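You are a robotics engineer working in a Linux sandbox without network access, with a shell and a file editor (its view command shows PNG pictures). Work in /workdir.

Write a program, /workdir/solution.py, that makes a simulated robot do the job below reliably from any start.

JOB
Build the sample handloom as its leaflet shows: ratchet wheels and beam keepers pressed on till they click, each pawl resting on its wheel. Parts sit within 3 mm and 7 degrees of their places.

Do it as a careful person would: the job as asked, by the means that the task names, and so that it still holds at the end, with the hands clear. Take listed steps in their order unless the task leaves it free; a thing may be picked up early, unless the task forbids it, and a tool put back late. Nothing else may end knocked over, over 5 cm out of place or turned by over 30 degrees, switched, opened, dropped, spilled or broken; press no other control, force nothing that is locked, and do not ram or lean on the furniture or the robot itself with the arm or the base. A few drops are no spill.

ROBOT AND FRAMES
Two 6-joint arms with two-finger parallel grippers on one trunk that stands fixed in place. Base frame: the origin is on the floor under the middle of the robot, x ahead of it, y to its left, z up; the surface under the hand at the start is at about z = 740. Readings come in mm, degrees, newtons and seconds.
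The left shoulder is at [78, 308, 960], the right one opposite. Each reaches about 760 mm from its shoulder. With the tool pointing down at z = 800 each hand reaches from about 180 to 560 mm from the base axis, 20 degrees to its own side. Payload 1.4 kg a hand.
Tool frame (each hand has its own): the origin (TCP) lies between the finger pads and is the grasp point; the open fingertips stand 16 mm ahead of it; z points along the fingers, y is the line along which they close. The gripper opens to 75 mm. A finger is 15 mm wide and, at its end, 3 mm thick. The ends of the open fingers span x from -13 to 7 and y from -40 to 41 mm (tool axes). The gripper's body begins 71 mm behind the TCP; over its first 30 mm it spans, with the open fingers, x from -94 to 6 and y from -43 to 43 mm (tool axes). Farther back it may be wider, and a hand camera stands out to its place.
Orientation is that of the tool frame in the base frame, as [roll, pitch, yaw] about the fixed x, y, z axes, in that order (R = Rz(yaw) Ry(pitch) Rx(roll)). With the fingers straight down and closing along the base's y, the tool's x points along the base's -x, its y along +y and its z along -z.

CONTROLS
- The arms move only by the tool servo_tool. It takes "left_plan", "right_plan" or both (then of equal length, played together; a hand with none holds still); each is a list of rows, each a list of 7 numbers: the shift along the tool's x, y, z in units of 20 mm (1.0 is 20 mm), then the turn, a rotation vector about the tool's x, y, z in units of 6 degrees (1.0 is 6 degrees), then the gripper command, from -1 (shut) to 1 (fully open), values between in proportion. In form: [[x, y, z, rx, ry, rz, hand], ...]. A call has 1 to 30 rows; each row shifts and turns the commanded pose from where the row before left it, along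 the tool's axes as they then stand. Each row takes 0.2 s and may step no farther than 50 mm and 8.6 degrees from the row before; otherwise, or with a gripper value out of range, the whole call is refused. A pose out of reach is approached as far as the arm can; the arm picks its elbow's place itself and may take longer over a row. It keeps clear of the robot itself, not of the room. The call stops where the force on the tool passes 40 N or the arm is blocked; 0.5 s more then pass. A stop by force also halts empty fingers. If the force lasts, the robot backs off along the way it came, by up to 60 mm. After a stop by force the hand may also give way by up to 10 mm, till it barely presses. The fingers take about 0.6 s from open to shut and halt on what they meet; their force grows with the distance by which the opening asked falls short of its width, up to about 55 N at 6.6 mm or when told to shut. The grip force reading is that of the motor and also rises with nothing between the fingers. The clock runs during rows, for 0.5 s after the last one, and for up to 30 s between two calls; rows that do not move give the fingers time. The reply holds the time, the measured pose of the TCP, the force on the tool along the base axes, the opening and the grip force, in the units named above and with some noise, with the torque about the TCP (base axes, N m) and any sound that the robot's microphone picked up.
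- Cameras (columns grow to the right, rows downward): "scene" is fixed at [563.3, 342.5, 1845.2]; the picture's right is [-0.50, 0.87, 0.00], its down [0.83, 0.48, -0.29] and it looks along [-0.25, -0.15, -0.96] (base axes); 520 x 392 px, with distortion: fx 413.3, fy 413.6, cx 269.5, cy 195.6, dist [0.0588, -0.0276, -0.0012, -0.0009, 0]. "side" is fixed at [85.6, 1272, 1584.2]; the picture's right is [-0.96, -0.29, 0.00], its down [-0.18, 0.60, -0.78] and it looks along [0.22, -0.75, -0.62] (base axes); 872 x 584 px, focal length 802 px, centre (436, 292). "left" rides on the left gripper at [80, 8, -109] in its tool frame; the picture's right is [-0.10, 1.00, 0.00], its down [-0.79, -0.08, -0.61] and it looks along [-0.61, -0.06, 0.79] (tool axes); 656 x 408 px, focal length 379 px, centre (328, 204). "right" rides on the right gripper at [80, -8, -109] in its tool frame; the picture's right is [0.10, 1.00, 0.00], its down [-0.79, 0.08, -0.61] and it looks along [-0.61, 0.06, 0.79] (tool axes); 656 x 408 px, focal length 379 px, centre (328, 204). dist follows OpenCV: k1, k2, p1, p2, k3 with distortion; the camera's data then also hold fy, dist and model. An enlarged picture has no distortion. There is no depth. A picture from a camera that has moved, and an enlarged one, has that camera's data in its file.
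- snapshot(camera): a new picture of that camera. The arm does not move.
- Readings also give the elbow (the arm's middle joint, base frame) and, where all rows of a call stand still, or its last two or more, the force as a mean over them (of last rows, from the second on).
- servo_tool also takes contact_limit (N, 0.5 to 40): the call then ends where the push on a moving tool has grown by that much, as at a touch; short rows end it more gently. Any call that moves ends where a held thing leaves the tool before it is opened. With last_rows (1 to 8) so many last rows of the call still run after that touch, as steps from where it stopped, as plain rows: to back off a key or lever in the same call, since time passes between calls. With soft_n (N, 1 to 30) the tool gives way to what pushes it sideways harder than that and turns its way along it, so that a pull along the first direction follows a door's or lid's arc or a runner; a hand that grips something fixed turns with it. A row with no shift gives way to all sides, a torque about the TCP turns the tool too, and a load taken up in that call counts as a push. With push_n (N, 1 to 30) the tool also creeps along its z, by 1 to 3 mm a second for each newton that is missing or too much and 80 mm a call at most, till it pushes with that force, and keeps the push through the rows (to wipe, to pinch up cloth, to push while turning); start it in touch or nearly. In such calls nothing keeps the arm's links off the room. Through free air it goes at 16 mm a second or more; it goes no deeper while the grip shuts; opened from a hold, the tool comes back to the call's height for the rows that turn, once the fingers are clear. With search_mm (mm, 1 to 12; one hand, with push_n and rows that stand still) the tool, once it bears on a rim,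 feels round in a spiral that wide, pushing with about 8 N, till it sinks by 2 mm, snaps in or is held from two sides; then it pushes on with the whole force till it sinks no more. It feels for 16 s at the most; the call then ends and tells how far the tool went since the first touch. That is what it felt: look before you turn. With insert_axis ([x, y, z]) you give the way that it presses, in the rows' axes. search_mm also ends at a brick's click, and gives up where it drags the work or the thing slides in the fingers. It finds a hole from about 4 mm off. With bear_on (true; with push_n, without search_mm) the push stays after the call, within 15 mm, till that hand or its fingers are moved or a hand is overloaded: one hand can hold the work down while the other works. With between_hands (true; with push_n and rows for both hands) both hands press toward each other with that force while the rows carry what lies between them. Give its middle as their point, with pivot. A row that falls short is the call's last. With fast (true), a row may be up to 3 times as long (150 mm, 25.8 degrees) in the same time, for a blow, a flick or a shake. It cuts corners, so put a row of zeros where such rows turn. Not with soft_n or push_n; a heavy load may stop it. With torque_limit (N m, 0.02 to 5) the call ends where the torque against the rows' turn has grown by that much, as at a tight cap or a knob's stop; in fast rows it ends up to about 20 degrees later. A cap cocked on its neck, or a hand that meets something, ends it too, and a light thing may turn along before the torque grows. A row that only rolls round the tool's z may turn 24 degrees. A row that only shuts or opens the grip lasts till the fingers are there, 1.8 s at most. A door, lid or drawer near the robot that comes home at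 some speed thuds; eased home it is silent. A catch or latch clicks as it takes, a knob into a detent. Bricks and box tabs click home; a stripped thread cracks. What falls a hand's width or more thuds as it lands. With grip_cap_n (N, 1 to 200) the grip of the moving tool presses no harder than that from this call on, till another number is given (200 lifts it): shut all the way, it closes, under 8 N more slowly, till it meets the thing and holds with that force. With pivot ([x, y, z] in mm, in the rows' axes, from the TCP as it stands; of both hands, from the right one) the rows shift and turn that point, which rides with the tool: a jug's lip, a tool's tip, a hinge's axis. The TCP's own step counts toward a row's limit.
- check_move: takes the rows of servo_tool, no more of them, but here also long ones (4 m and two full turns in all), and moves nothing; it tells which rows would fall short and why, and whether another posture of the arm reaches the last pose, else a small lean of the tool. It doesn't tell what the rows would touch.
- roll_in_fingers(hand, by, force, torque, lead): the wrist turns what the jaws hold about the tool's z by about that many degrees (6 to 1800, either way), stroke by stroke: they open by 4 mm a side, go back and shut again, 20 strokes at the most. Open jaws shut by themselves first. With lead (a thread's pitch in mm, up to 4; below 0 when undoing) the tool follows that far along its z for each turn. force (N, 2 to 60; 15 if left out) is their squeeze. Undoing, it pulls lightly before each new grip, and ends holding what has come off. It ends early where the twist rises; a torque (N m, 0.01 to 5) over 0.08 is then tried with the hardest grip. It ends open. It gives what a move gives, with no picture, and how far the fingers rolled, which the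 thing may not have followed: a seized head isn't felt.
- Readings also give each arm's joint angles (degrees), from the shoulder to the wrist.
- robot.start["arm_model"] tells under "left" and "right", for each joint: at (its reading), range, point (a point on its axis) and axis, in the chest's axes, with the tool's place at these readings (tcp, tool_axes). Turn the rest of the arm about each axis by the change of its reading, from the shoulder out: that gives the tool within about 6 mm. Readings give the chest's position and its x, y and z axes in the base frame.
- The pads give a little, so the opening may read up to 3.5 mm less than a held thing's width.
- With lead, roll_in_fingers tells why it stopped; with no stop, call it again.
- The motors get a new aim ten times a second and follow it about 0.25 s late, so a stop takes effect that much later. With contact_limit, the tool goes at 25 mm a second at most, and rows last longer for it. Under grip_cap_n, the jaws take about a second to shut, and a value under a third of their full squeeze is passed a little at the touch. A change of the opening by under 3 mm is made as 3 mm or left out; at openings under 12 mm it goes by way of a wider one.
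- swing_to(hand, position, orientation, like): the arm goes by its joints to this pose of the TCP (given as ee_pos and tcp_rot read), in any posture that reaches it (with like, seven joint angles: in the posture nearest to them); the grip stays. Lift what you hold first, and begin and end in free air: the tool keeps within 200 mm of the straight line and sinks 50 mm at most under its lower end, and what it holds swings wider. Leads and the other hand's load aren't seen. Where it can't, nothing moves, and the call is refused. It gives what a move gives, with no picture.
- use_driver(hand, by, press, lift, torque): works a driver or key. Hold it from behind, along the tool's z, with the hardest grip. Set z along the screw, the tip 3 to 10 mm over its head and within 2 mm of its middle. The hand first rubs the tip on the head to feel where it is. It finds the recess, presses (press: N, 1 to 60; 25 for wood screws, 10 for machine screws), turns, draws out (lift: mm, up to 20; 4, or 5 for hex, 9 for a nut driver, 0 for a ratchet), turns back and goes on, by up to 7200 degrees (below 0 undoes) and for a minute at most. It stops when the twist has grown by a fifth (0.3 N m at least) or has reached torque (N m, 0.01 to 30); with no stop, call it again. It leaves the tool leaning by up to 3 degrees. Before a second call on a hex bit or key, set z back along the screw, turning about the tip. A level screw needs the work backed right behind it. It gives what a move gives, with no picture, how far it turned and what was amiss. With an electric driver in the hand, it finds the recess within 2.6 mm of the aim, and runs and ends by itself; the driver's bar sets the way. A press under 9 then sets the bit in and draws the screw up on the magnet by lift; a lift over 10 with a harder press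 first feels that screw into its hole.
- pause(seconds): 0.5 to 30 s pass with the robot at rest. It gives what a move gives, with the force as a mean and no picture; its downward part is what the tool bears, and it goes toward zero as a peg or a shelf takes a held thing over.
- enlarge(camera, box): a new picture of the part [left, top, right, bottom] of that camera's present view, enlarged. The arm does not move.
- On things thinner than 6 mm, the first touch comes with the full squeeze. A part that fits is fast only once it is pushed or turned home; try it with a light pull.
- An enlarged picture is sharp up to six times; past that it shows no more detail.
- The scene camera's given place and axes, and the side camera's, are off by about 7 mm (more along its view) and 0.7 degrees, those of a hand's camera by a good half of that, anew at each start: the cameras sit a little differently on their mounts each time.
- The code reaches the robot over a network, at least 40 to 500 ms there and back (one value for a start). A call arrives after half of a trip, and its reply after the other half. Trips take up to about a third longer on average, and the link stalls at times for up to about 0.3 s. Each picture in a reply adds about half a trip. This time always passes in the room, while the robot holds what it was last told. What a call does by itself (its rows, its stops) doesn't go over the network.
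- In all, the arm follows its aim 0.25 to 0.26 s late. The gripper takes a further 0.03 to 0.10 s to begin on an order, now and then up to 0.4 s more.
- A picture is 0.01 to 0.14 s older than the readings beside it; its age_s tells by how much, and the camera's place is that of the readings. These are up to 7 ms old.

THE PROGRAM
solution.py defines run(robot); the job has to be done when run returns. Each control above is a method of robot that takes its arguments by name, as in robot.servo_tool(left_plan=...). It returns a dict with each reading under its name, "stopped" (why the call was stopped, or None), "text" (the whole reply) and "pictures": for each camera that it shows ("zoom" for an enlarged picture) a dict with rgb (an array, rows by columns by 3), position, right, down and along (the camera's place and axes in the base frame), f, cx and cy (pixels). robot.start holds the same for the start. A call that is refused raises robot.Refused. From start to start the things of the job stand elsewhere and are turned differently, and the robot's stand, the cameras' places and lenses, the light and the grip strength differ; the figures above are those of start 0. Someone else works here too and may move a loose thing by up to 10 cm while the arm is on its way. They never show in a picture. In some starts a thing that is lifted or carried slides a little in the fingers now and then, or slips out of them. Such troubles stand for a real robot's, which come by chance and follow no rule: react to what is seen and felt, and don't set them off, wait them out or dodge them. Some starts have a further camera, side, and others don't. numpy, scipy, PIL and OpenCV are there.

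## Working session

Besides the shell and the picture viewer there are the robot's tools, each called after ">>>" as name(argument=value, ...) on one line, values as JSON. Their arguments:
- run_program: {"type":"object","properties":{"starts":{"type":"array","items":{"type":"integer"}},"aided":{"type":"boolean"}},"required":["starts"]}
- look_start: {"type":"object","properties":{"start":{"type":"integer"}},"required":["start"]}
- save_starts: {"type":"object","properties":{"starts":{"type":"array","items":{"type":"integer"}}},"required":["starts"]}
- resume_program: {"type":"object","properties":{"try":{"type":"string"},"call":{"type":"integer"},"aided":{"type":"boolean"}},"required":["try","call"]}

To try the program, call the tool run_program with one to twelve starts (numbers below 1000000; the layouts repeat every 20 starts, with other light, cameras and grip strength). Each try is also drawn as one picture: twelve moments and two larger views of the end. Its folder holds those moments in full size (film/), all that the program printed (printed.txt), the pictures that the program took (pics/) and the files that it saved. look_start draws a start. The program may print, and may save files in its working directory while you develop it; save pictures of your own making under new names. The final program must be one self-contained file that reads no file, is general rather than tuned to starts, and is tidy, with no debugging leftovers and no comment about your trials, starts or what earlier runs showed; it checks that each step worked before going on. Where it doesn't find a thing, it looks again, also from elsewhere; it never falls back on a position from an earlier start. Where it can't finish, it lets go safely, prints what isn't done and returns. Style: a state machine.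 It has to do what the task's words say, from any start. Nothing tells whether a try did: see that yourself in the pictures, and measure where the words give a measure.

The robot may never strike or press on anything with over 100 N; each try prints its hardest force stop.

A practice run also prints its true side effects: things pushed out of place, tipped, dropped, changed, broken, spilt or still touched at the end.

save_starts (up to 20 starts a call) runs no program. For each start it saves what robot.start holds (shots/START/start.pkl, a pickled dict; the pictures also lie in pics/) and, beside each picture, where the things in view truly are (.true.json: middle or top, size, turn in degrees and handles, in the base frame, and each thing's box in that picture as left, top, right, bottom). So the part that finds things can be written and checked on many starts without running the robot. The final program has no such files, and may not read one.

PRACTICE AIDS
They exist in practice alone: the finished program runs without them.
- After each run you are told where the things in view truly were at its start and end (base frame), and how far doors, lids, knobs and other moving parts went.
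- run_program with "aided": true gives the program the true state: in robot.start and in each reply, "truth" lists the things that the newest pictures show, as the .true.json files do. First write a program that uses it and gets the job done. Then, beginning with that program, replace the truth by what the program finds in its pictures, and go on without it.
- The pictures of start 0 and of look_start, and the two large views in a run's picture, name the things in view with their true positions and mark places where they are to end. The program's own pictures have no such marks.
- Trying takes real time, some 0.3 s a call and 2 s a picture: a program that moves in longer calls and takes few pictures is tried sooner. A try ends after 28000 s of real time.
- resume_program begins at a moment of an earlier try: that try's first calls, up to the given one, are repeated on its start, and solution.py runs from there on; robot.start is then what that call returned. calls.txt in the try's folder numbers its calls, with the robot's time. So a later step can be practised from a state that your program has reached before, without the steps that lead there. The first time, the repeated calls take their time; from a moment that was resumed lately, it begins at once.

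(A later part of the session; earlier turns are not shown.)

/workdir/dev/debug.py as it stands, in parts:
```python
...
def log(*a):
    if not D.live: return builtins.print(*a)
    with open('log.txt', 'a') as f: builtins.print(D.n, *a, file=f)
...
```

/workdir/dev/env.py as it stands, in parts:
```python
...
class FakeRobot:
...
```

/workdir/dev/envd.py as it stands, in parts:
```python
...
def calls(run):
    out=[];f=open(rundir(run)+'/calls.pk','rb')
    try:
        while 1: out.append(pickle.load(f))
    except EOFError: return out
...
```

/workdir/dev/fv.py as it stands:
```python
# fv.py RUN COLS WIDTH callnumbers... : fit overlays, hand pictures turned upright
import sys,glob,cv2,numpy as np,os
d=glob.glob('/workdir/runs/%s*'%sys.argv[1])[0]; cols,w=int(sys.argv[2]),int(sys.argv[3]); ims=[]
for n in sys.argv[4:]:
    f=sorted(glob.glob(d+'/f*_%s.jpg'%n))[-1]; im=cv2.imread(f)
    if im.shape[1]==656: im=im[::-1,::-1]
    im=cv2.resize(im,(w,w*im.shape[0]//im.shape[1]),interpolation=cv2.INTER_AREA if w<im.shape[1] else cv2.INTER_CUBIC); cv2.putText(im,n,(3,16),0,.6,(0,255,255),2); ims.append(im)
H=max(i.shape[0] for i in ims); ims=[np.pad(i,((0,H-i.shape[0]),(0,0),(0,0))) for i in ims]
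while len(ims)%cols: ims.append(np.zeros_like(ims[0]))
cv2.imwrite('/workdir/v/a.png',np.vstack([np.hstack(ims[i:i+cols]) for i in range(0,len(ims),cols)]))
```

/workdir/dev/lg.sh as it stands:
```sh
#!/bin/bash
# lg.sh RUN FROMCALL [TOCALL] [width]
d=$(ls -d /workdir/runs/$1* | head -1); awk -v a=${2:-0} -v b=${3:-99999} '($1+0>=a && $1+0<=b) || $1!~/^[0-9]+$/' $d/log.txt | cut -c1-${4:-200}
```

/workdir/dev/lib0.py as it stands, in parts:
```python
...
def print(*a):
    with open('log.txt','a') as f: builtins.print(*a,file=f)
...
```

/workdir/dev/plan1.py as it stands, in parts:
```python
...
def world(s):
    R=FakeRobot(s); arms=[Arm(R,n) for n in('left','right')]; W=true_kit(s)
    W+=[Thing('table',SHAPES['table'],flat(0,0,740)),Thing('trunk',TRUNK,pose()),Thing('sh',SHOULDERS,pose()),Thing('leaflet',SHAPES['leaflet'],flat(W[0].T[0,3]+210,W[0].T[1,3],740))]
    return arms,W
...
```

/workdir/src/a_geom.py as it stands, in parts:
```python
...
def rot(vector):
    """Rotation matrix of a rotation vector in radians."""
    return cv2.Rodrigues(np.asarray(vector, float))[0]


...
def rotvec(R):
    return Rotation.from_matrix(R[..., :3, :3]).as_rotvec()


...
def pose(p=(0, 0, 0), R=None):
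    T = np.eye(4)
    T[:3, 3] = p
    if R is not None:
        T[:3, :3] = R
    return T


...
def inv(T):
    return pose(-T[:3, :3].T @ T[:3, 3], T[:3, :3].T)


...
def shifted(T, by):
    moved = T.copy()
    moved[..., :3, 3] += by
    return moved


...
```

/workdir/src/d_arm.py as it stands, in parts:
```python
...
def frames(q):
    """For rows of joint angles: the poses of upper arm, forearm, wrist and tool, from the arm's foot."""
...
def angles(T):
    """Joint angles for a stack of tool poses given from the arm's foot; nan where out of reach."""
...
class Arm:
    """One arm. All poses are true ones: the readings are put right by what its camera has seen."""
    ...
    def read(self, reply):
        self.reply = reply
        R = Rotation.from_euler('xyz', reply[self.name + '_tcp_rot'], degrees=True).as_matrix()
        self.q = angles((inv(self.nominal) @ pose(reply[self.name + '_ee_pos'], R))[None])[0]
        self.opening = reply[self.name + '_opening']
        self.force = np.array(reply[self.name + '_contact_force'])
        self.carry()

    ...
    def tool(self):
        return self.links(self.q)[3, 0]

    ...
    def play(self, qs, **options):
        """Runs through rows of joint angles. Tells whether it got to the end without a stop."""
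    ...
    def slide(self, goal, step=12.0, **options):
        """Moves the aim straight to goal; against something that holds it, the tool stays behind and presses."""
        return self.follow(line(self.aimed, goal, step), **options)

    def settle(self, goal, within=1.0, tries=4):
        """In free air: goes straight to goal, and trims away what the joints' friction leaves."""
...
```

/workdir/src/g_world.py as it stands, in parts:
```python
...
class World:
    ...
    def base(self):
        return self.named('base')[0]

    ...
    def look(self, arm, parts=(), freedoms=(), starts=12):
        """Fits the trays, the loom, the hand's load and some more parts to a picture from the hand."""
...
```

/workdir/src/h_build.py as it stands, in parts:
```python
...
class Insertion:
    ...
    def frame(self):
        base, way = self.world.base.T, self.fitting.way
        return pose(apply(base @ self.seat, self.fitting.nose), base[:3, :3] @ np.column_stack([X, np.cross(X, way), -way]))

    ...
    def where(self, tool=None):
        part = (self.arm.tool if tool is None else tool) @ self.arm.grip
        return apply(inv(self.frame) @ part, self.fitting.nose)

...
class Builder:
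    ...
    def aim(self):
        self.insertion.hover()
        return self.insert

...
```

View /workdir/start0/pics/000_scene.png

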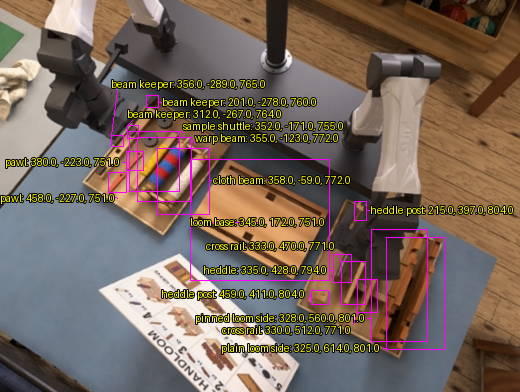

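```bash
cd /workdir; cat > dev/t.py <<'E'
exec(open('dev/envd.py').read())
np.set_printoptions(precision=2)
R=FakeRobot(10); a=Arm(R,'left'); aim=frames(a.q[None])[3,0]; prev=a.q; pa=a.q
print(a.q, R.start['left_joint angles'])
for c in calls('010')+calls('011'):
    if c[1]=='servo_tool' and 'left_plan' in c[2]:
        for r in c[2]['left_plan']: aim=aim@pose(np.array(r[:3])*20,rot(np.radians(np.array(r[3:6])*6)))
        a.read(c[3]); qa=angles(aim[None])[0]; T=frames(a.q[None])[3,0]
        print(c[0],'%2d'%len(c[2]['left_plan']),'q',a.q.round(0),'err',a.q-qa,'d',(T[:3,3]-aim[:3,3]).round(1),c[3]['stopped'])
        prev=a.q; pa=qa
E
python3 dev/t.py; head -30 runs/010_start10/calls.txt | cut -c1-200; python3 - <<'E'
import pickle
f=open('/workdir/runs/011_start10/calls.pk','rb'); c=pickle.load(f); print(c[3]['text'])
E
```

```text
[ 36.04   5.34 103.27  71.28   0.66 -36.14] [-36.1, 5.3, 0.0, 103.3, 71.3, 90.6, -36.1]
1  4 q [ 36.   6.  86.  87.   1. -36.] err [ -0.23  -4.55  18.98 -14.79  -0.01   0.23] d [  1.7  -0.3 -57.1] None
2 14 q [ 95. -16. 120.  47.  -0.   0.] err [ -0.31  -1.42  14.59 -13.07  -0.24   0.27] d [  2.4   0.7 -59.3] None
9 10 q [ 23. -27. 124.  69.   1.   2.] err [  0.24  -3.02  15.36 -12.64   0.02   0.03] d [  0.7   1.1 -58.8] None
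11 12 q [28. 19. 84. 72.  5. 83.] err [  0.09  -1.85  15.49 -13.95  -0.15  -0.27] d [  0.2   0.3 -56.4] None
13 20 q [ 45.  16.  90.  70.  -3. -84.] err [ -0.3   -1.19  15.05 -13.96   0.15   0.21] d [  1.1  -1.  -59. ] None
15 12 q [-20. -49. 134.  73.   6.  12.] err [  0.    -4.74  15.42 -10.59   0.2    0.38] d [  3.7  -1.  -58.8] None
17 12 q [ -9.  -5. 124.  56.  24.  81.] err [ -0.47   1.9   11.74 -13.52  -0.16  -0.12] d [ -0.1  -2.6 -58.5] None
19 14 q [ 64. -11. 128.  55. -22. -80.] err [ -0.9    1.41  12.14 -14.16   0.38   0.83] d [  3.3   0.5 -57.7] None
21 16 q [ 95. -16. 120.  47.  -0.   0.] err [ -0.26  -1.46  14.65 -12.99  -0.27   0.05] d [  2.1   0.1 -59.6] None
31  3 q [ 95. -16. 120.  47.  -0.   0.] err [ -0.24  -1.45  14.6  -12.95  -0.28   0.03] d [  2.    0.1 -59.4] None
32 14 q [ 57.  47.  72.  46. -15. -57.] err [  0.13   2.32   9.07 -11.8    0.39   0.12] d [ -1.1   2.4 -56.8] None
34  1 q [ 57.  47.  72.  44. -15. -57.] err [  0.15   2.62   8.94 -12.62   0.31  -0.04] d [  0.7   5.1 -57.9] None
35  4 q [ 56.  44.  66.  55. -15. -57.] err [ -0.18  -0.33  14.52 -14.36   0.39   0.21] d [  0.4  -0.4 -61.2] None
36  2 q [ 56.  44.  62.  58. -15. -57.] err [ -0.29  -1.02  14.58 -13.67   0.54   0.31] d [  1.3   0.2 -56.2] None
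37  1 q [ 57.  44.  64.  57. -16. -57.] err [ -0.32  -0.73  14.45 -13.8    0.36   0.03] d [  2.   -0.1 -57.8] None
39  3 q [ 57.  44.  64.  57. -16. -57.] err [ -0.35  -0.74  14.49 -13.75   0.31   0.04] d [  2.1  -0.6 -58. ] None
40  3 q [ 56.  46.  64.  54. -16. -56.] err [ -0.19   0.47  11.26 -12.25   0.01   0.02] d [  3.    1.5 -52.8] None
41  1 q [ 56.  47.  65.  53. -15. -56.] err [ -0.35   0.93  11.07 -12.36   0.36   0.28] d [  3.2   1.1 -55.6] None
42  1 q [ 56.  47.  65.  53. -15. -56.] err [ -0.36   1.03  11.38 -12.63   0.5    0.43] d [  2.8   0.9 -57.8] None
43  1 q [ 56.  47.  65.  53. -16. -56.] err [ -0.28   1.03  11.71 -12.78   0.22   0.11] d [  2.7   0.6 -59.4] None
44  1 q [ 56.  46.  65.  53. -15. -56.] err [ -0.21   0.96  11.83 -12.51   0.04  -0.18] d [  1.9  -0.2 -59.5] None
45  2 q [ 56.  47.  65.  51. -15. -56.] err [ -0.08   1.07  10.02 -11.67  -0.    -0.31] d [  2.2   2.1 -51.8] None
46  1 q [ 55.  48.  66.  50. -15. -55.] err [ -0.1    1.2   10.32 -12.2    0.02  -0.06] d [  2.1   1.6 -54. ] None
47  3 q [ 55.  48.  66.  50. -15. -55.] err [ -0.1    1.62   9.66 -11.52  -0.01  -0.1 ] d [  2.    1.3 -54.7] None
48  6 q [ 55.  48.  59.  59. -15. -55.] err [ -0.16  -0.76  16.94 -14.47   0.31  -0.09] d [ -1.8  -3.3 -69.3] None
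50 26 q [ -3.  22. 101.  53. -19. -89.] err [ -0.05   3.53   9.12 -11.93   0.55   0.07] d [ -1.1   1.3 -60. ] None
52  1 q [ -3.  20. 107.  47. -20. -88.] err [  0.17   4.64   8.6  -11.97   0.65  -0.13] d [ -1.7   3.2 -63. ] None
53  1 q [ -3.  19. 107.  47. -20. -88.] err [ -0.09   4.72   8.52 -11.7    0.78  -0.02] d [ -1.9   1.9 -63.3] None
54  1 q [ -3.  19. 108.  46. -20. -89.] err [ -0.19   4.38   9.06 -12.09   0.79  -0.02] d [ -2.8   1.3 -63.4] None
55  1 q [ -3.  19. 108.  46. -20. -89.] err [ -0.13   4.18   9.22 -12.22   0.61  -0.01] d [ -2.8   1.2 -62.9] None
57  1 q [ -3.  19. 109.  44. -20. -89.] err [ -0.23   4.77   8.6  -11.94   0.7   -0.01] d [ -2.7   0.8 -63.3] None
59  1 q [ -3.  18. 110.  44. -20. -89.] err [ -0.21   4.73   8.73 -11.96   0.53  -0.06] d [ -3.2   0.4 -63.5] None
60  1 q [ -3.  18. 110.  44. -20. -89.] err [ -0.29   4.68   8.79 -11.97   0.63  -0.04] d [ -3.5   0.2 -63.5] None
61  2 q [ -3.  18. 110.  43. -20. -89.] err [ -0.08   4.51   8.35 -11.71   0.51  -0.1 ] d [ -2.5   1.2 -60.3] None
62  2 q [ -3.  19. 111.  42. -20. -89.] err [ -0.17   4.39   8.49 -12.01   0.6   -0.12] d [ -2.8   0.8 -59.9] None
63  2 q [ -3.  19. 111.  41. -20. -88.] err [ -0.13   4.23   7.88 -11.3    0.62   0.04] d [ -2.7   1.2 -56.4] None
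64  2 q [ -3.  19. 111.  41. -20. -88.] err [ -0.17   4.45   7.66 -11.42   0.73   0.1 ] d [ -1.3   1.2 -56.5] None
65  2 q [ -3.  18. 111.  41. -20. -88.] err [ -0.25   4.56   7.56 -11.63   0.83   0.14] d [ -0.1   0.9 -56.5] None
66  2 q [ -3.  18. 112.  41. -20. -88.] err [ -0.22   4.73   7.42 -11.82   0.82   0.07] d [  1.3   1.  -56.6] None
67  2 q [ -3.  18. 112.  40. -20. -88.] err [ -0.28   4.8    7.4  -12.07   0.92   0.09] d [  2.3   0.8 -56.6] None
68  2 q [ -3.  18. 112.  40. -20. -89.] err [ -0.14   4.79   7.47 -12.18   0.85  -0.3 ] d [  2.7   1.5 -56.6] None
69  2 q [ -3.  17. 113.  40. -20. -89.] err [ -0.19   4.67   7.73 -12.59   0.93  -0.37] d [  3.    1.4 -56.7] None
70  2 q [ -3.  17. 113.  40. -20. -89.] err [ -0.21   4.94   7.39 -12.53   0.93  -0.35] d [  4.2   1.2 -56.6] None
71  4 q [ -3.  17. 113.  40. -20. -89.] err [ -0.41   4.12   8.03 -12.24   0.96  -0.1 ] d [  0.    0.3 -55.2] None
72  2 q [ -3.  18. 113.  40. -20. -89.] err [ -0.65   4.2    7.96 -12.35   0.98   0.15] d [  0.4  -1.2 -55.4] None
73  2 q [ -3.  18. 113.  40. -20. -89.] err [ -0.62   4.21   7.91 -12.35   0.98   0.24] d [  0.6  -1.1 -55.2] None
74  2 q [ -3.  18. 112.  40. -20. -89.] err [ -0.76   4.39   7.62 -12.08   0.88   0.33] d [  0.8  -2.3 -55.1] None
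75  2 q [ -2.  18. 112.  40. -20. -89.] err [ -0.84   4.34   7.44 -11.88   0.68   0.45] d [  1.   -3.3 -54.1] None
76  2 q [ -2.  18. 112.  41. -20. -90.] err [ -0.99   4.29   7.47 -11.9    0.57   0.53] d [  0.8  -4.6 -53.9] None
77  2 q [ -2.  18. 112.  41. -21. -90.] err [ -0.95   4.25   7.41 -11.75   0.24   0.44] d [  0.8  -5.4 -53.4] None
78  6 q [ -2.  20. 109.  43. -20. -89.] err [ -0.12   3.4    8.09 -11.7    0.09  -0.14] d [ -1.1  -0.5 -52.3] None
79  4 q [ -3.  23. 105.  46. -20. -89.] err [ -0.13   3.62   7.88 -11.22   0.28  -0.07] d [ -1.7   0.1 -54.1] None
80  2 q [ -3.  23. 106.  46. -20. -89.] err [ -0.17   3.35   7.38 -10.56   0.28   0.01] d [ -1.7  -0.2 -50.3] None
81  2 q [ -3.  23. 106.  46. -20. -89.] err [-0.13  3.13  6.79 -9.73  0.28 -0.04] d [ -1.8   0.1 -46.4] None
82  2 q [ -3.  23. 106.  46. -20. -89.] err [-0.13  2.92  6.19 -8.94  0.28 -0.03] d [ -1.9   0.1 -42.7] None
84  5 q [ -3.  22. 105.  47. -20. -89.] err [ -0.02   4.5    8.17 -11.19   0.58  -0.12] d [ -3.5   1.8 -61. ] None
85  3 q [ -3.  22. 106.  46. -20. -88.] err [ -0.16   4.4    8.44 -11.97   0.49   0.05] d [ -1.8   0.5 -61.2] None
86  6 q [ -0.  19. 100.  55. -20. -91.] err [ -0.2    2.15  10.77 -12.68   0.43   0.11] d [ -0.1  -0.  -59.4] None
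1 1.4 s servo_tool
2 5.0 s servo_tool
3 6.2 s servo_tool
4 10.8 s servo_tool
5 11.2 s enlarge
6 17.5 s enlarge
7 18.0 s enlarge
8 18.4 s enlarge
9 22.5 s servo_tool
10 22.8 s snapshot
11 26.6 s servo_tool
12 26.9 s snapshot
13 32.2 s servo_tool
14 32.6 s snapshot
15 36.7 s servo_tool
16 37.1 s snapshot
17 40.9 s servo_tool
18 41.2 s snapshot
19 45.5 s servo_tool
20 45.8 s snapshot
21 50.9 s servo_tool
22 56.5 s servo_tool
23 56.8 s snapshot
24 59.0 s servo_tool
25 59.3 s snapshot
26 62.0 s servo_tool
27 62.4 s snapshot
28 66.7 s servo_tool
29 67.0 s snapshot
30 73.8 s servo_tool
clock: 116.0
left_ee_pos: [427.8, 266.2, 862.1]
left_tcp_rot: [171.2, 20.1, 85.5]
left_contact_force: [1.2, 0.4, -1.5]
left_moment: [0.03, -0.02, -0.01]
left_opening: 11.9
left_grip_force: 55.9
left_joint angles: [2.8, 18.5, 0.0, 110.1, 42.7, 69.9, -88.6]
left_elbow: [164.0, 295.0, 1210.0]
right_ee_pos: [33.2, -573.6, 968.0]
right_tcp_rot: [179.9, 29.8, 84.9]
right_contact_force: [0.4, 1.0, 0.0]
right_moment: [0.02, -0.02, 0.0]
right_opening: 75.0
right_grip_force: 0.0
right_joint angles: [-95.8, -17.2, 0.0, 124.1, 43.3, 89.6, -0.6]
right_elbow: [65.9, -242.1, 1211.9]
left joints allow a turn about the tool's z of: [20.0, -220.0]
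chest position: [0.2, 0.1, 960.0]
chest axes: [[1.0, 0.0, 0.0], [0.0, 1.0, 0.0], [0.0, 0.0, 1.0]]
```

```bash
cd /workdir; cat > dev/x2.py <<'E'
def EXPERIMENT(b,name):
    np.set_printoptions(precision=2)
    a=b.world.arms[0]
    def go(q,n=1,tag=''):
        p=a.q; a.play(np.linspace(a.aim,q,n+1)[1:]); log(tag,'err',a.q-a.aim,'dq',a.q-p,'F',a.force.round(1))
    go(a.aim,3,'start')
    for q0 in(np.array([10,15,100,55,0,0.]),np.array([0,45,55,60,-15,-80.])):
        go(q0,16,'POSE')
        go(a.aim,3,'still')
        go(q0+2,2,'pre')
        for k in range(10): go(a.aim-.25,1,'-')
        for k in range(10): go(a.aim+.25,1,'+')
        for k in range(2): go(a.aim-2,1,'--')
        for k in range(2): go(a.aim+2,4,'++ slow')
        for s in(1,-1):
            c=a.aim.copy(); go(c+2*s,2,'pre'); p=a.q
            a.play(np.array([c+s*x for x in(-1.6,-1.6,1.3,1.3,-1,-1,.8,.8,-.6,-.6,.45,.45,-.3,-.3,.15,0)])); log('dither','err',a.q-a.aim)
        go(a.aim+[0,0,0,0,0,3],2,'only 6')
        go(a.aim+[0,0,0,0,3,0],2,'only 5')
        go(a.aim+[0,0,0,3,0,0],2,'only 4')
        a.read(a.robot.pause(seconds=5)); log('pause','err',a.q-a.aim)
E
python3 dev/mk.py exp=dev/x2.py
```

```text
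1684 lines
```

>>> run_program(starts=[10])

```text
start 10: the program ran to its end; ended at 36 s after 30 calls; force stops 0; side effects: none; picture: runs/012_start10/film.png
truly, at the start (base frame, mm): loom base middle [343.0, 262.0, 751.0], turned -90.0 degrees; pinned loom side middle [368.0, 643.0, 801.0], turned 0.0 degrees; cross rail middle [368.0, 595.0, 771.0], turned 0.0 degrees; cloth beam middle [353.0, 31.0, 772.0], turned -93.0 degrees; pawl middle [374.0, -133.0, 751.0], turned -3.0 degrees; heddle post middle [245.0, 488.0, 804.0], turned -90.0 degrees; plain loom side middle [368.0, 697.0, 801.0], turned 0.0 degrees; cross rail middle [368.0, 553.0, 771.0], turned 0.0 degrees; warp beam middle [349.0, -33.0, 772.0], turned -93.0 degrees; pawl middle [452.0, -137.0, 751.0], turned -3.0 degrees; heddle post middle [489.0, 487.0, 804.0], turned -90.0 degrees; heddle middle [367.0, 511.0, 794.0], turned 0.0 degrees; sample shuttle middle [346.0, -81.0, 755.0], turned -93.0 degrees; beam keeper middle [236.0, -173.0, 764.0], turned -3.0 degrees; beam keeper middle [306.0, -177.0, 764.0], turned -3.0 degrees; beam keeper middle [375.0, -181.0, 764.0], turned -3.0 degrees
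truly, at the end (base frame, mm): loom base middle [343.0, 262.0, 751.0], turned -90.0 degrees; pinned loom side middle [368.0, 643.0, 801.0], turned 0.0 degrees; cross rail middle [368.0, 595.0, 771.0], turned 0.0 degrees; cloth beam middle [353.0, 31.0, 772.0], turned -93.0 degrees; pawl middle [374.0, -133.0, 751.0], turned -3.0 degrees; heddle post middle [245.0, 488.0, 804.0], turned -90.0 degrees; plain loom side middle [368.0, 697.0, 801.0], turned 0.0 degrees; cross rail middle [368.0, 553.0, 771.0], turned 0.0 degrees; warp beam middle [349.0, -33.0, 772.0], turned -93.0 degrees; pawl middle [452.0, -137.0, 751.0], turned -3.0 degrees; heddle post middle [489.0, 487.0, 804.0], turned -90.0 degrees; heddle middle [367.0, 511.0, 794.0], turned 0.0 degrees; sample shuttle middle [346.0, -81.0, 755.0], turned -93.0 degrees; beam keeper middle [236.0, -173.0, 764.0], turned -3.0 degrees; beam keeper middle [306.0, -177.0, 764.0], turned -3.0 degrees; beam keeper middle [375.0, -181.0, 764.0], turned -3.0 degrees
5, in _play2
    ok = _play(s, qs, **k)
  File "solution.py", line 782, in play
    self.read(self.robot.servo_tool(**{self.name + '_plan': rows[first:first + 30].tolist()}, **options))
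              ~~~~~~~~~~~~~~~~~~~~~^^^^^^^^^^^^^^^^^^^^^^^^^^^^^^^^^^^^^^^^^^^^^^^^^^^^^^^^^^^^^^^^^^^^^
  File "solution.py", line 1591, in call
    r = f(**kw)
           ~~~~~~~~~~~~^^
Refused: row 1 steps farther than a row can; nothing moved
```

```bash
cd /workdir; dev/lg.sh 012 | head -32; sed -i 's/go(a.aim-2,1/go(a.aim-1.5,1/; s/a.play(np.array(\[c+s\*x for x in(-1.6,-1.6,1.3,1.3,-1,-1,.8,.8,-.6,-.6,.45,.45,-.3,-.3,.15,0)\]))/a.play(np.array([c+s*x for x in(.3,-1.2,-1.2,0,1,1,-.8,-.8,.6,.6,-.45,-.45,.3,.3,-.15,0)]))/' dev/x2.py; python3 dev/mk.py exp=dev/x2.py
```

```text
1 start err [0. 0. 0. 0. 0. 0.] dq [0. 0. 0. 0. 0. 0.] F [ 0.4 -0.3  0.7]
2 POSE err [ 0.22  0.17 -0.28  0.4  -0.05 -0.32] dq [-25.82   9.84  -3.55 -15.88  -0.72  35.83] F [-1.5  0.2  0.5]
3 still err [ 0.2   0.17 -0.27  0.4  -0.05 -0.3 ] dq [-0.02 -0.    0.   -0.    0.    0.02] F [-1.7 -0.1 -0.1]
4 pre err [-0.19 -0.35 -0.14 -0.05 -0.14 -0.01] dq [1.6  1.48 2.13 1.54 1.91 2.29] F [-4.1 -1.8 -0.1]
5 - err [-0.16 -0.05  0.    0.26  0.01  0.25] dq [-0.22  0.05 -0.11  0.06 -0.1   0.02] F [-1.4  0.2 -1.3]
6 - err [ 0.15  0.14  0.18  0.12 -0.04  0.34] dq [ 0.06 -0.06 -0.07 -0.39 -0.3  -0.16] F [-5.2 -1.9 -2.9]
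7 - err [-0.08  0.22  0.24  0.03  0.21  0.37] dq [-0.48 -0.17 -0.19 -0.35  0.   -0.22] F [-0.9  0.2 -1. ]
8 - err [ 0.12  0.3  -0.04  0.26  0.01 -0.03] dq [-0.05 -0.17 -0.53 -0.02 -0.45 -0.65] F [ 3.2  0.9 -0.5]
9 - err [ 0.16 -0.11  0.25  0.02 -0.16 -0.06] dq [-0.21 -0.66  0.04 -0.49 -0.42 -0.29] F [4.2 0.9 1.4]
10 - err [-0.01 -0.07  0.36  0.13  0.21  0.3 ] dq [-0.42 -0.21 -0.14 -0.14  0.12  0.12] F [-2.2  0.8 -0.4]
11 - err [0.09 0.13 0.23 0.19 0.1  0.1 ] dq [-0.14 -0.05 -0.38 -0.18 -0.36 -0.45] F [-5.4 -0.5 -0.9]
12 - err [ 0.13  0.33 -0.27  0.34  0.1  -0.03] dq [-0.21 -0.04 -0.75 -0.11 -0.26 -0.38] F [-1.3  0.9 -2.1]
13 - err [ 0.18  0.35 -0.12  0.32  0.23  0.12] dq [-0.2  -0.24 -0.09 -0.27 -0.12 -0.1 ] F [ 0.6 -0.4 -1.9]
14 - err [ 0.07 -0.1   0.08  0.22  0.17 -0.15] dq [-0.36 -0.7  -0.06 -0.35 -0.31 -0.53] F [3.5 0.4 0.2]
15 + err [ 0.1  -0.19 -0.19  0.14 -0.14 -0.19] dq [ 0.28  0.16 -0.02  0.16 -0.05  0.21] F [-0.7  1.2 -0.9]
16 + err [ 0.   -0.37  0.    0.17 -0.12 -0.1 ] dq [0.16 0.07 0.44 0.29 0.27 0.34] F [ 3.2 -0.7  0.9]
17 + err [-0.03 -0.05 -0.28  0.37 -0.24 -0.17] dq [ 0.22  0.57 -0.03  0.45  0.13  0.18] F [-2.9 -0.7 -1. ]
18 + err [-0.09 -0.26  0.04  0.02 -0.14 -0.12] dq [ 0.19  0.04  0.56 -0.1   0.35  0.3 ] F [-7.  -1.1 -1.7]
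19 + err [-0.12 -0.36  0.08 -0.26  0.05 -0.09] dq [ 0.22  0.14  0.29 -0.03  0.44  0.28] F [-2.4 -0.8  0.4]
20 + err [ 0.08 -0.11 -0.25 -0.13 -0.41 -0.29] dq [ 0.45  0.51 -0.09  0.38 -0.2   0.05] F [ 5.  -0.6  2.2]
21 + err [ 0.04 -0.12 -0.36 -0.16 -0.24 -0.34] dq [0.2  0.24 0.14 0.22 0.42 0.2 ] F [5.7 0.2 0.8]
22 + err [ 0.06 -0.03 -0.5  -0.05 -0.08 -0.36] dq [0.27 0.33 0.11 0.36 0.41 0.23] F [ 1.1 -0.3  0.6]
23 + err [ 0.1  -0.08 -0.21  0.08 -0.02 -0.3 ] dq [0.29 0.21 0.53 0.38 0.3  0.31] F [-7.3 -1.8 -2.4]
24 + err [ 0.1  -0.12 -0.31  0.17 -0.3  -0.6 ] dq [ 0.25  0.2   0.15  0.34 -0.02 -0.05] F [-1.  -1.5  0.9]
25 -- err [ 0.51  0.21  0.37 -0.08 -0.13 -0.21] dq [-1.59 -1.66 -1.32 -2.26 -1.84 -1.6 ] F [-5.6 -0.4 -2. ]
26 -- err [ 0.56  0.15 -0.23  0.26 -0.27 -0.37] dq [-1.95 -2.06 -2.6  -1.66 -2.14 -2.16] F [5.9 1.3 1.1]
27 ++ slow err [-0.18 -0.06 -0.6   0.37 -0.14 -0.21] dq [1.26 1.79 1.62 2.11 2.13 2.15] F [-7.  -0.4 -2.7]
28 ++ slow err [-0.02 -0.24 -0.33  0.22 -0.27 -0.28] dq [2.16 1.82 2.27 1.85 1.87 1.93] F [-1.   0.1 -0.1]
29 pre err [-0.14 -0.24 -0.42  0.23  0.   -0.15] dq [1.88 2.   1.91 2.01 2.27 2.14] F [-2.1 -1.2  0.4]
30 Traceback (most recent call last):
  File "solution.py", line 1657, in run
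    if EXPERIMENT: EXPERIMENT(b, name)
1684 lines
```

>>> run_program(starts=[10])

```text
start 10: the program ran to its end; ended at 108 s after 71 calls; force stops 0; side effects: none; picture: runs/013_start10/film.png
truly, at the start (base frame, mm): loom base middle [343.0, 262.0, 751.0], turned -90.0 degrees; pinned loom side middle [368.0, 643.0, 801.0], turned 0.0 degrees; cross rail middle [368.0, 595.0, 771.0], turned 0.0 degrees; cloth beam middle [353.0, 31.0, 772.0], turned -93.0 degrees; pawl middle [374.0, -133.0, 751.0], turned -3.0 degrees; heddle post middle [245.0, 488.0, 804.0], turned -90.0 degrees; plain loom side middle [368.0, 697.0, 801.0], turned 0.0 degrees; cross rail middle [368.0, 553.0, 771.0], turned 0.0 degrees; warp beam middle [349.0, -33.0, 772.0], turned -93.0 degrees; pawl middle [452.0, -137.0, 751.0], turned -3.0 degrees; heddle post middle [489.0, 487.0, 804.0], turned -90.0 degrees; heddle middle [367.0, 511.0, 794.0], turned 0.0 degrees; sample shuttle middle [346.0, -81.0, 755.0], turned -93.0 degrees; beam keeper middle [236.0, -173.0, 764.0], turned -3.0 degrees; beam keeper middle [306.0, -177.0, 764.0], turned -3.0 degrees; beam keeper middle [375.0, -181.0, 764.0], turned -3.0 degrees
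truly, at the end (base frame, mm): loom base middle [343.0, 262.0, 751.0], turned -90.0 degrees; pinned loom side middle [368.0, 643.0, 801.0], turned 0.0 degrees; cross rail middle [368.0, 595.0, 771.0], turned 0.0 degrees; cloth beam middle [353.0, 31.0, 772.0], turned -93.0 degrees; pawl middle [374.0, -133.0, 751.0], turned -3.0 degrees; heddle post middle [245.0, 488.0, 804.0], turned -90.0 degrees; plain loom side middle [368.0, 697.0, 801.0], turned 0.0 degrees; cross rail middle [368.0, 553.0, 771.0], turned 0.0 degrees; warp beam middle [349.0, -33.0, 772.0], turned -93.0 degrees; pawl middle [452.0, -137.0, 751.0], turned -3.0 degrees; heddle post middle [489.0, 487.0, 804.0], turned -90.0 degrees; heddle middle [367.0, 511.0, 794.0], turned 0.0 degrees; sample shuttle middle [346.0, -81.0, 755.0], turned -93.0 degrees; beam keeper middle [236.0, -173.0, 764.0], turned -3.0 degrees; beam keeper middle [306.0, -177.0, 764.0], turned -3.0 degrees; beam keeper middle [375.0, -181.0, 764.0], turned -3.0 degrees
```

```bash
cd /workdir; dev/lg.sh 013 25
```

```text
25 -- err [ 0.32  0.15  0.33 -0.07  0.14 -0.22] dq [-1.23 -1.23 -0.95 -1.58 -1.3  -1.57] F [-2.1  0.1 -2.9]
26 -- err [ 0.38  0.19 -0.06  0.19 -0.06 -0.15] dq [-1.44 -1.45 -1.9  -1.24 -1.7  -1.43] F [-3.6 -0.2 -2.2]
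27 ++ slow err [ 0.05 -0.13 -0.78  0.42 -0.3  -0.26] dq [1.68 1.68 1.28 2.23 1.76 1.89] F [0.1 0.3 0. ]
28 ++ slow err [-0.15 -0.16 -0.48  0.19 -0.12 -0.04] dq [1.79 1.97 2.3  1.77 2.18 2.22] F [4.8 2.4 0.5]
29 pre err [ 0.   -0.13 -0.46  0.11 -0.16 -0.2 ] dq [2.16 2.03 2.03 1.92 1.96 1.85] F [-5.8 -3.  -0.2]
30 dither err [ 0.36 -0.05  0.25 -0.06 -0.15 -0.15]
31 pre err [ 0.24  0.12 -0.03  0.23  0.01 -0.04] dq [-2.12 -1.83 -2.29 -1.71 -1.83 -1.89] F [7.7 1.8 1.6]
32 dither err [-0.29 -0.07  0.25 -0.11 -0.04  0.2 ]
33 only 6 err [-0.02 -0.05 -0.04  0.18 -0.09 -0.28] dq [ 0.28  0.02 -0.29  0.29 -0.05  2.53] F [-2.  -0.6 -0.2]
34 only 5 err [-0.09 -0.04 -0.14  0.06 -0.26 -0.08] dq [-0.08  0.02 -0.1  -0.11  2.84  0.2 ] F [ 0.  -0.5  0.7]
35 only 4 err [-0.03  0.01 -0.35  0.17 -0.06 -0.04] dq [ 0.07  0.04 -0.21  3.11  0.2   0.04] F [6.  1.1 0.9]
36 pause err [-0.02 -0.08 -0.18  0.2   0.03 -0.05]
37 POSE err [ 0.13 -0.55  0.99 -0.77  0.4   0.18] dq [-12.85  26.53 -46.83  -1.97 -20.63 -85.77] F [7.5 0.4 1.1]
38 still err [ 0.14 -0.47  0.92 -0.69  0.41  0.24] dq [ 0.01  0.08 -0.08  0.08  0.01  0.06] F [0.1 0.4 0.3]
39 pre err [-0.18 -0.87  0.8  -0.57 -0.13 -0.07] dq [1.68 1.59 1.88 2.12 1.46 1.69] F [10.4  0.1  2.3]
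40 - err [-0.08 -0.5   1.12 -0.61  0.01  0.08] dq [-0.14  0.13  0.07 -0.28 -0.11 -0.11] F [-6.4 -0.5 -1.6]
41 - err [ 0.19 -0.29  0.81 -0.21 -0.06  0.01] dq [ 0.02 -0.04 -0.55  0.15 -0.32 -0.32] F [-6.1 -0.4 -2.1]
42 - err [ 0.21 -0.14 -0.    0.23  0.    0.21] dq [-0.23 -0.11 -1.07  0.19 -0.19 -0.05] F [-3.3  0.1 -0.3]
43 - err [0.04 0.05 0.11 0.22 0.3  0.  ] dq [-0.42 -0.06 -0.13 -0.26  0.05 -0.46] F [-3.7 -0.1 -1.8]
44 - err [ 0.13  0.26 -0.45  0.55  0.2   0.14] dq [-0.16 -0.04 -0.81  0.08 -0.36 -0.12] F [4.7 0.7 0.6]
45 - err [ 0.17  0.3  -0.52  0.76  0.05 -0.13] dq [-0.21 -0.21 -0.32 -0.04 -0.4  -0.51] F [-2.9  0.6 -1.4]
46 - err [ 0.15  0.37 -0.78  0.92  0.15  0.07] dq [-0.27 -0.17 -0.51 -0.09 -0.15 -0.06] F [-12.7   0.2  -3.7]
47 - err [ 0.24  0.    0.31  0.05 -0.04 -0.01] dq [-0.16 -0.62  0.84 -1.12 -0.44 -0.32] F [8.3 0.5 1.8]
48 - err [ 0.08  0.   -0.17  0.16  0.28  0.18] dq [-0.41 -0.25 -0.74 -0.14  0.07 -0.06] F [9.  1.  1.7]
49 - err [ 0.26  0.28 -0.7   0.4   0.1  -0.02] dq [-0.07  0.03 -0.78 -0.01 -0.43 -0.45] F [10.6  1.7  1.9]
50 + err [ 0.26 -0.09  0.37 -0.25 -0.26 -0.44] dq [ 0.26 -0.12  1.32 -0.4  -0.12 -0.18] F [-7.9 -1.5 -1.8]
51 + err [ 0.03 -0.26 -0.15 -0.1  -0.07 -0.32] dq [ 0.01  0.08 -0.27  0.4   0.44  0.38] F [3.  0.1 2.2]
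52 + err [-0.04 -0.35  0.28 -0.19 -0.11 -0.33] dq [0.18 0.16 0.68 0.16 0.21 0.24] F [ 2.1 -0.4  1.9]
53 + err [-0.04 -0.19 -0.25  0.09  0.06 -0.05] dq [ 0.25  0.42 -0.28  0.52  0.42  0.52] F [ 0.  -0.2  0.1]
54 + err [-0.13 -0.16  0.11 -0.06  0.02 -0.32] dq [ 0.16  0.27  0.61  0.1   0.21 -0.02] F [ 3.5 -0.3  1.3]
55 + err [-0.   -0.29  0.56 -0.34 -0.02 -0.24] dq [ 0.38  0.12  0.7  -0.02  0.21  0.33] F [-10.1  -2.   -2. ]
56 + err [-0.22 -0.36  0.02 -0.15  0.1  -0.11] dq [ 0.03  0.18 -0.29  0.44  0.38  0.38] F [-7.4 -0.1 -1.5]
57 + err [-0.12 -0.02 -0.33  0.22  0.09 -0.09] dq [ 0.35  0.6  -0.1   0.62  0.23  0.27] F [11.3 -0.3  1.5]
58 + err [-0.18 -0.19  0.02 -0.01  0.19 -0.2 ] dq [0.19 0.08 0.6  0.02 0.35 0.14] F [-0.8 -0.4  0.6]
59 + err [-0.15 -0.32 -0.06 -0.04 -0.12  0.13] dq [ 0.28  0.12  0.17  0.22 -0.06  0.58] F [-6.7 -0.5 -0.3]
60 -- err [ 0.11  0.76 -0.39  0.58  0.19  0.17] dq [-1.24 -0.42 -1.84 -0.89 -1.18 -1.46] F [ 5.5  0.3 -0.9]
61 -- err [-0.16 -0.27  0.29  0.14  0.21  0.37] dq [-1.77 -2.54 -0.82 -1.93 -1.49 -1.3 ] F [-8.9  0.8 -4. ]
62 ++ slow err [-0.27 -0.57  0.34 -0.14 -0.22  0.07] dq [1.89 1.7  2.06 1.72 1.57 1.69] F [-6.9 -0.3 -0.8]
63 ++ slow err [-0.18 -0.44  0.31 -0.1  -0.07  0.02] dq [2.09 2.14 1.97 2.04 2.15 1.95] F [9.7 0.9 1.2]
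64 pre err [-0.09 -0.74  0.74 -0.56  0.07 -0.14] dq [2.09 1.7  2.43 1.53 2.13 1.83] F [7.5 0.5 0.9]
65 dither err [ 0.18  0.39 -0.66  0.42 -0.2  -0.4 ]
66 pre err [-0.11  1.1  -1.15  0.71  0.04  0.34] dq [-2.29 -1.29 -2.5  -1.72 -1.76 -1.26] F [-8.5 -0.6 -3.1]
67 dither err [ 0.1   0.09 -0.42  0.22 -0.1  -0.08]
68 only 6 err [ 0.03  0.17 -0.57  0.36 -0.   -0.1 ] dq [-0.07  0.08 -0.15  0.14  0.1   2.97] F [-8.7 -0.9 -0.8]
69 only 5 err [-0.1   0.03 -0.12  0.14 -0.18 -0.08] dq [-0.12 -0.14  0.45 -0.23  2.82  0.02] F [11.4  0.6  0.9]
70 only 4 err [ 0.01 -0.33  0.61 -0.1  -0.16  0.01] dq [ 0.1  -0.36  0.72  2.77  0.03  0.09] F [-2.7 -0.3 -1.2]
71 pause err [ 0.01 -0.39  0.68 -0.21 -0.13  0.02]
71 END clock 108 real 43
```

```bash
cd /workdir; cat > dev/x1.py <<'E'
def show(I,tag=''):
    a=I.arm; R=inv(I.frame)@a.tool@a.grip@inv(I.world.base.T@I.seat)@I.frame
    log(tag,'at',I.where(),'tilt',np.degrees(rotvec(R)),'aim',I.where(a.aimed),'F',a.force@I.frame[:3,:3])
def extra(a): return [l for l in a.reply['text'].split('\n') if not l.startswith(('left_','right_','chest','left j','right j'))]
def EXPERIMENT(b,name):
    I=b.insertion; a=I.arm; f=I.fitting; show(I,'start %s'%I.signs)
    a.settle(I.tool((0,0),f.entry+4,0)); show(I,'level'); b.world.look(a); show(I,'seen')
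    a.settle(I.tool((2,2),f.entry+2,0)); show(I,'off')
    way=-a.tool[:3,:3].T@I.frame[:3,2]
    a.play(np.tile(a.aim,(5,1)),push_n=12,search_mm=5,insert_axis=way.tolist()); show(I,'searched'); log(extra(a))
    b.world.look(a); show(I,'seen')
    a.aim=a.q
    a.play(np.tile(a.aim,(3,1))); show(I,'still')
    a.slide(shifted(a.aimed,(0,0,-.5))); show(I,'tiny')
    a.slide(shifted(a.aimed,(0,0,30))); show(I,'up 30')
E
python3 dev/mk.py resume=010:60 exp=dev/x1.py
```

```text
resume 010_start10 state0060_insert.pk
1680 lines
```

>>> resume_program(try="010_start10", call=60)

```text
start 10: the program ran to its end; ended at 146 s after 13 calls; force stops 0; side effects: sampler side1 is still touched; picture: runs/014_start10/film.png
truly, at the start (base frame, mm): loom base middle [343.0, 262.0, 751.0], turned -90.0 degrees; pinned loom side middle [368.0, 643.0, 801.0], turned 0.0 degrees; cross rail middle [368.0, 595.0, 771.0], turned 0.0 degrees; cloth beam middle [353.0, 31.0, 772.0], turned -93.0 degrees; pawl middle [374.0, -133.0, 751.0], turned -3.0 degrees; heddle post middle [245.0, 488.0, 804.0], turned -90.0 degrees; plain loom side middle [368.0, 697.0, 801.0], turned 0.0 degrees; cross rail middle [368.0, 553.0, 771.0], turned 0.0 degrees; warp beam middle [349.0, -33.0, 772.0], turned -93.0 degrees; pawl middle [452.0, -137.0, 751.0], turned -3.0 degrees; heddle post middle [489.0, 487.0, 804.0], turned -90.0 degrees; heddle middle [367.0, 511.0, 794.0], turned 0.0 degrees; sample shuttle middle [346.0, -81.0, 755.0], turned -93.0 degrees; beam keeper middle [236.0, -173.0, 764.0], turned -3.0 degrees; beam keeper middle [306.0, -177.0, 764.0], turned -3.0 degrees; beam keeper middle [375.0, -181.0, 764.0], turned -3.0 degrees
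truly, at the end (base frame, mm): loom base middle [343.0, 262.0, 751.0], turned -90.0 degrees; pinned loom side middle [368.0, 638.0, 800.0], turned 0.0 degrees; cross rail middle [368.0, 595.0, 771.0], turned 0.0 degrees; cloth beam middle [353.0, 31.0, 772.0], turned -93.0 degrees; pawl middle [374.0, -133.0, 751.0], turned -3.0 degrees; heddle post middle [245.0, 488.0, 804.0], turned -90.0 degrees; plain loom side middle [426.0, 266.0, 820.0], turned -90.0 degrees; cross rail middle [368.0, 553.0, 771.0], turned 0.0 degrees; warp beam middle [349.0, -33.0, 772.0], turned -93.0 degrees; pawl middle [452.0, -137.0, 751.0], turned -3.0 degrees; heddle post middle [489.0, 487.0, 804.0], turned -90.0 degrees; heddle middle [367.0, 511.0, 794.0], turned 0.0 degrees; sample shuttle middle [346.0, -81.0, 755.0], turned -93.0 degrees; beam keeper middle [236.0, -173.0, 764.0], turned -3.0 degrees; beam keeper middle [306.0, -177.0, 764.0], turned -3.0 degrees; beam keeper middle [375.0, -181.0, 764.0], turned -3.0 degrees
```

```bash
cd /workdir; dev/lg.sh 014 0 999 600
```

```text
60 start [-1 -1] at [ 3.3  2.1 21. ] tilt [ 4.  -0.8 -0.1] aim [ 3.   2.5 21. ] F [-1.3  1.4 -3.3]
62 level at [ 0.1 -0.1 18.8] tilt [ 0.1 -0.  -0.1] aim [ 0.  0. 18.] F [-1.1 -6.1 -2.7]
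63    fit 44 sc 127 cam [ 0.4  0.6 -0.1] 0.1 | fittings tray 0.91/96 [-0.4 -0.1  0. ] 0.0 | base 0.89/161 [ 0.1 -0.3  0. ] 0.1 | plain side 0.95/157 [0.8 0.4 0. ] 0.2 0.2s
63 seen at [-0.7  0.6 18.9] tilt [ 0.2 -0.1  0.1] aim [-0.8  0.7 18. ] F [-1.1 -6.1 -2.7]
68 off at [ 1.4  1.  15.2] tilt [-0.1  0.  -0. ] aim [ 2.  2. 16.] F [-0.1  6.9 -2.4]
69 searched at [-0.5  1.1  9. ] tilt [0.9 0.  0. ] aim [ 2.  2. 16.] F [ 1.7 -3.7  7.9]
69 ['clock: 141.3', 'the left tool went since the first touch: [-1.4, 0.0, -0.2]']
70    fit 45 sc 124 cam [-0.6 -1.   1.8] 0.1 | fittings tray 0.90/91 [0.4 0.2 0. ] 0.1 | base 0.89/159 [-0.   0.7  0. ] 0.1 | plain side 0.94/158 [-0.7 -1.2  2. ] 0.3 0.1s
70 seen at [ 1.7  0.5 10.9] tilt [ 0.9 -0.2  0. ] aim [ 4.3  1.4 18. ] F [ 1.7 -3.7  7.9]
71 still at [ 1.7  0.5 10.9] tilt [ 0.9 -0.2  0. ] aim [ 1.7  0.5 10.9] F [ 1.7 -3.9  8.3]
72 tiny at [ 1.7  0.5 10.9] tilt [ 0.9 -0.2  0. ] aim [ 1.7  0.5 10.4] F [ 2.1 -3.7  8.8]
73 up 30 at [-0.9 -2.8 22. ] tilt [-0.2 -0.6 -0.1] aim [ 1.7  0.5 40.4] F [ 0.5 -1.2 -3. ]
73 END clock 146 real 36
```

```bash
cd /workdir; ls runs/014_start10 runs/014_start10/pics runs/014_start10/film; cat runs/014_start10/calls.txt | tail -14; python3 dev/fv.py 014 1 1312 70
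```

```text
runs/014_start10:
calls.pk
calls.txt
f0044_63.jpg
f0045_70.jpg
film
film.png
joints.pk
log.txt
look0063.pk
look0070.pk
piclist.txt
pics
printed.txt
solution.py

runs/014_start10/film:
00_114s.png
01_114s.png
02_120s.png
03_120s.png
04_120s.png
05_120s.png
06_141s.png
07_141s.png
08_141s.png
09_141s.png
10_146s.png
11_146s.png

runs/014_start10/pics:
080_left.json
080_left.png
089_left.json
089_left.png
60 114.7 s servo_tool
61 116.1 s servo_tool
62 117.1 s servo_tool
63 117.4 s snapshot
64 118.8 s servo_tool
65 119.9 s servo_tool
66 121.0 s servo_tool
67 122.0 s servo_tool
68 123.0 s servo_tool
69 141.3 s servo_tool
70 141.6 s snapshot
71 143.3 s servo_tool
72 144.3 s servo_tool
73 145.8 s servo_tool
```

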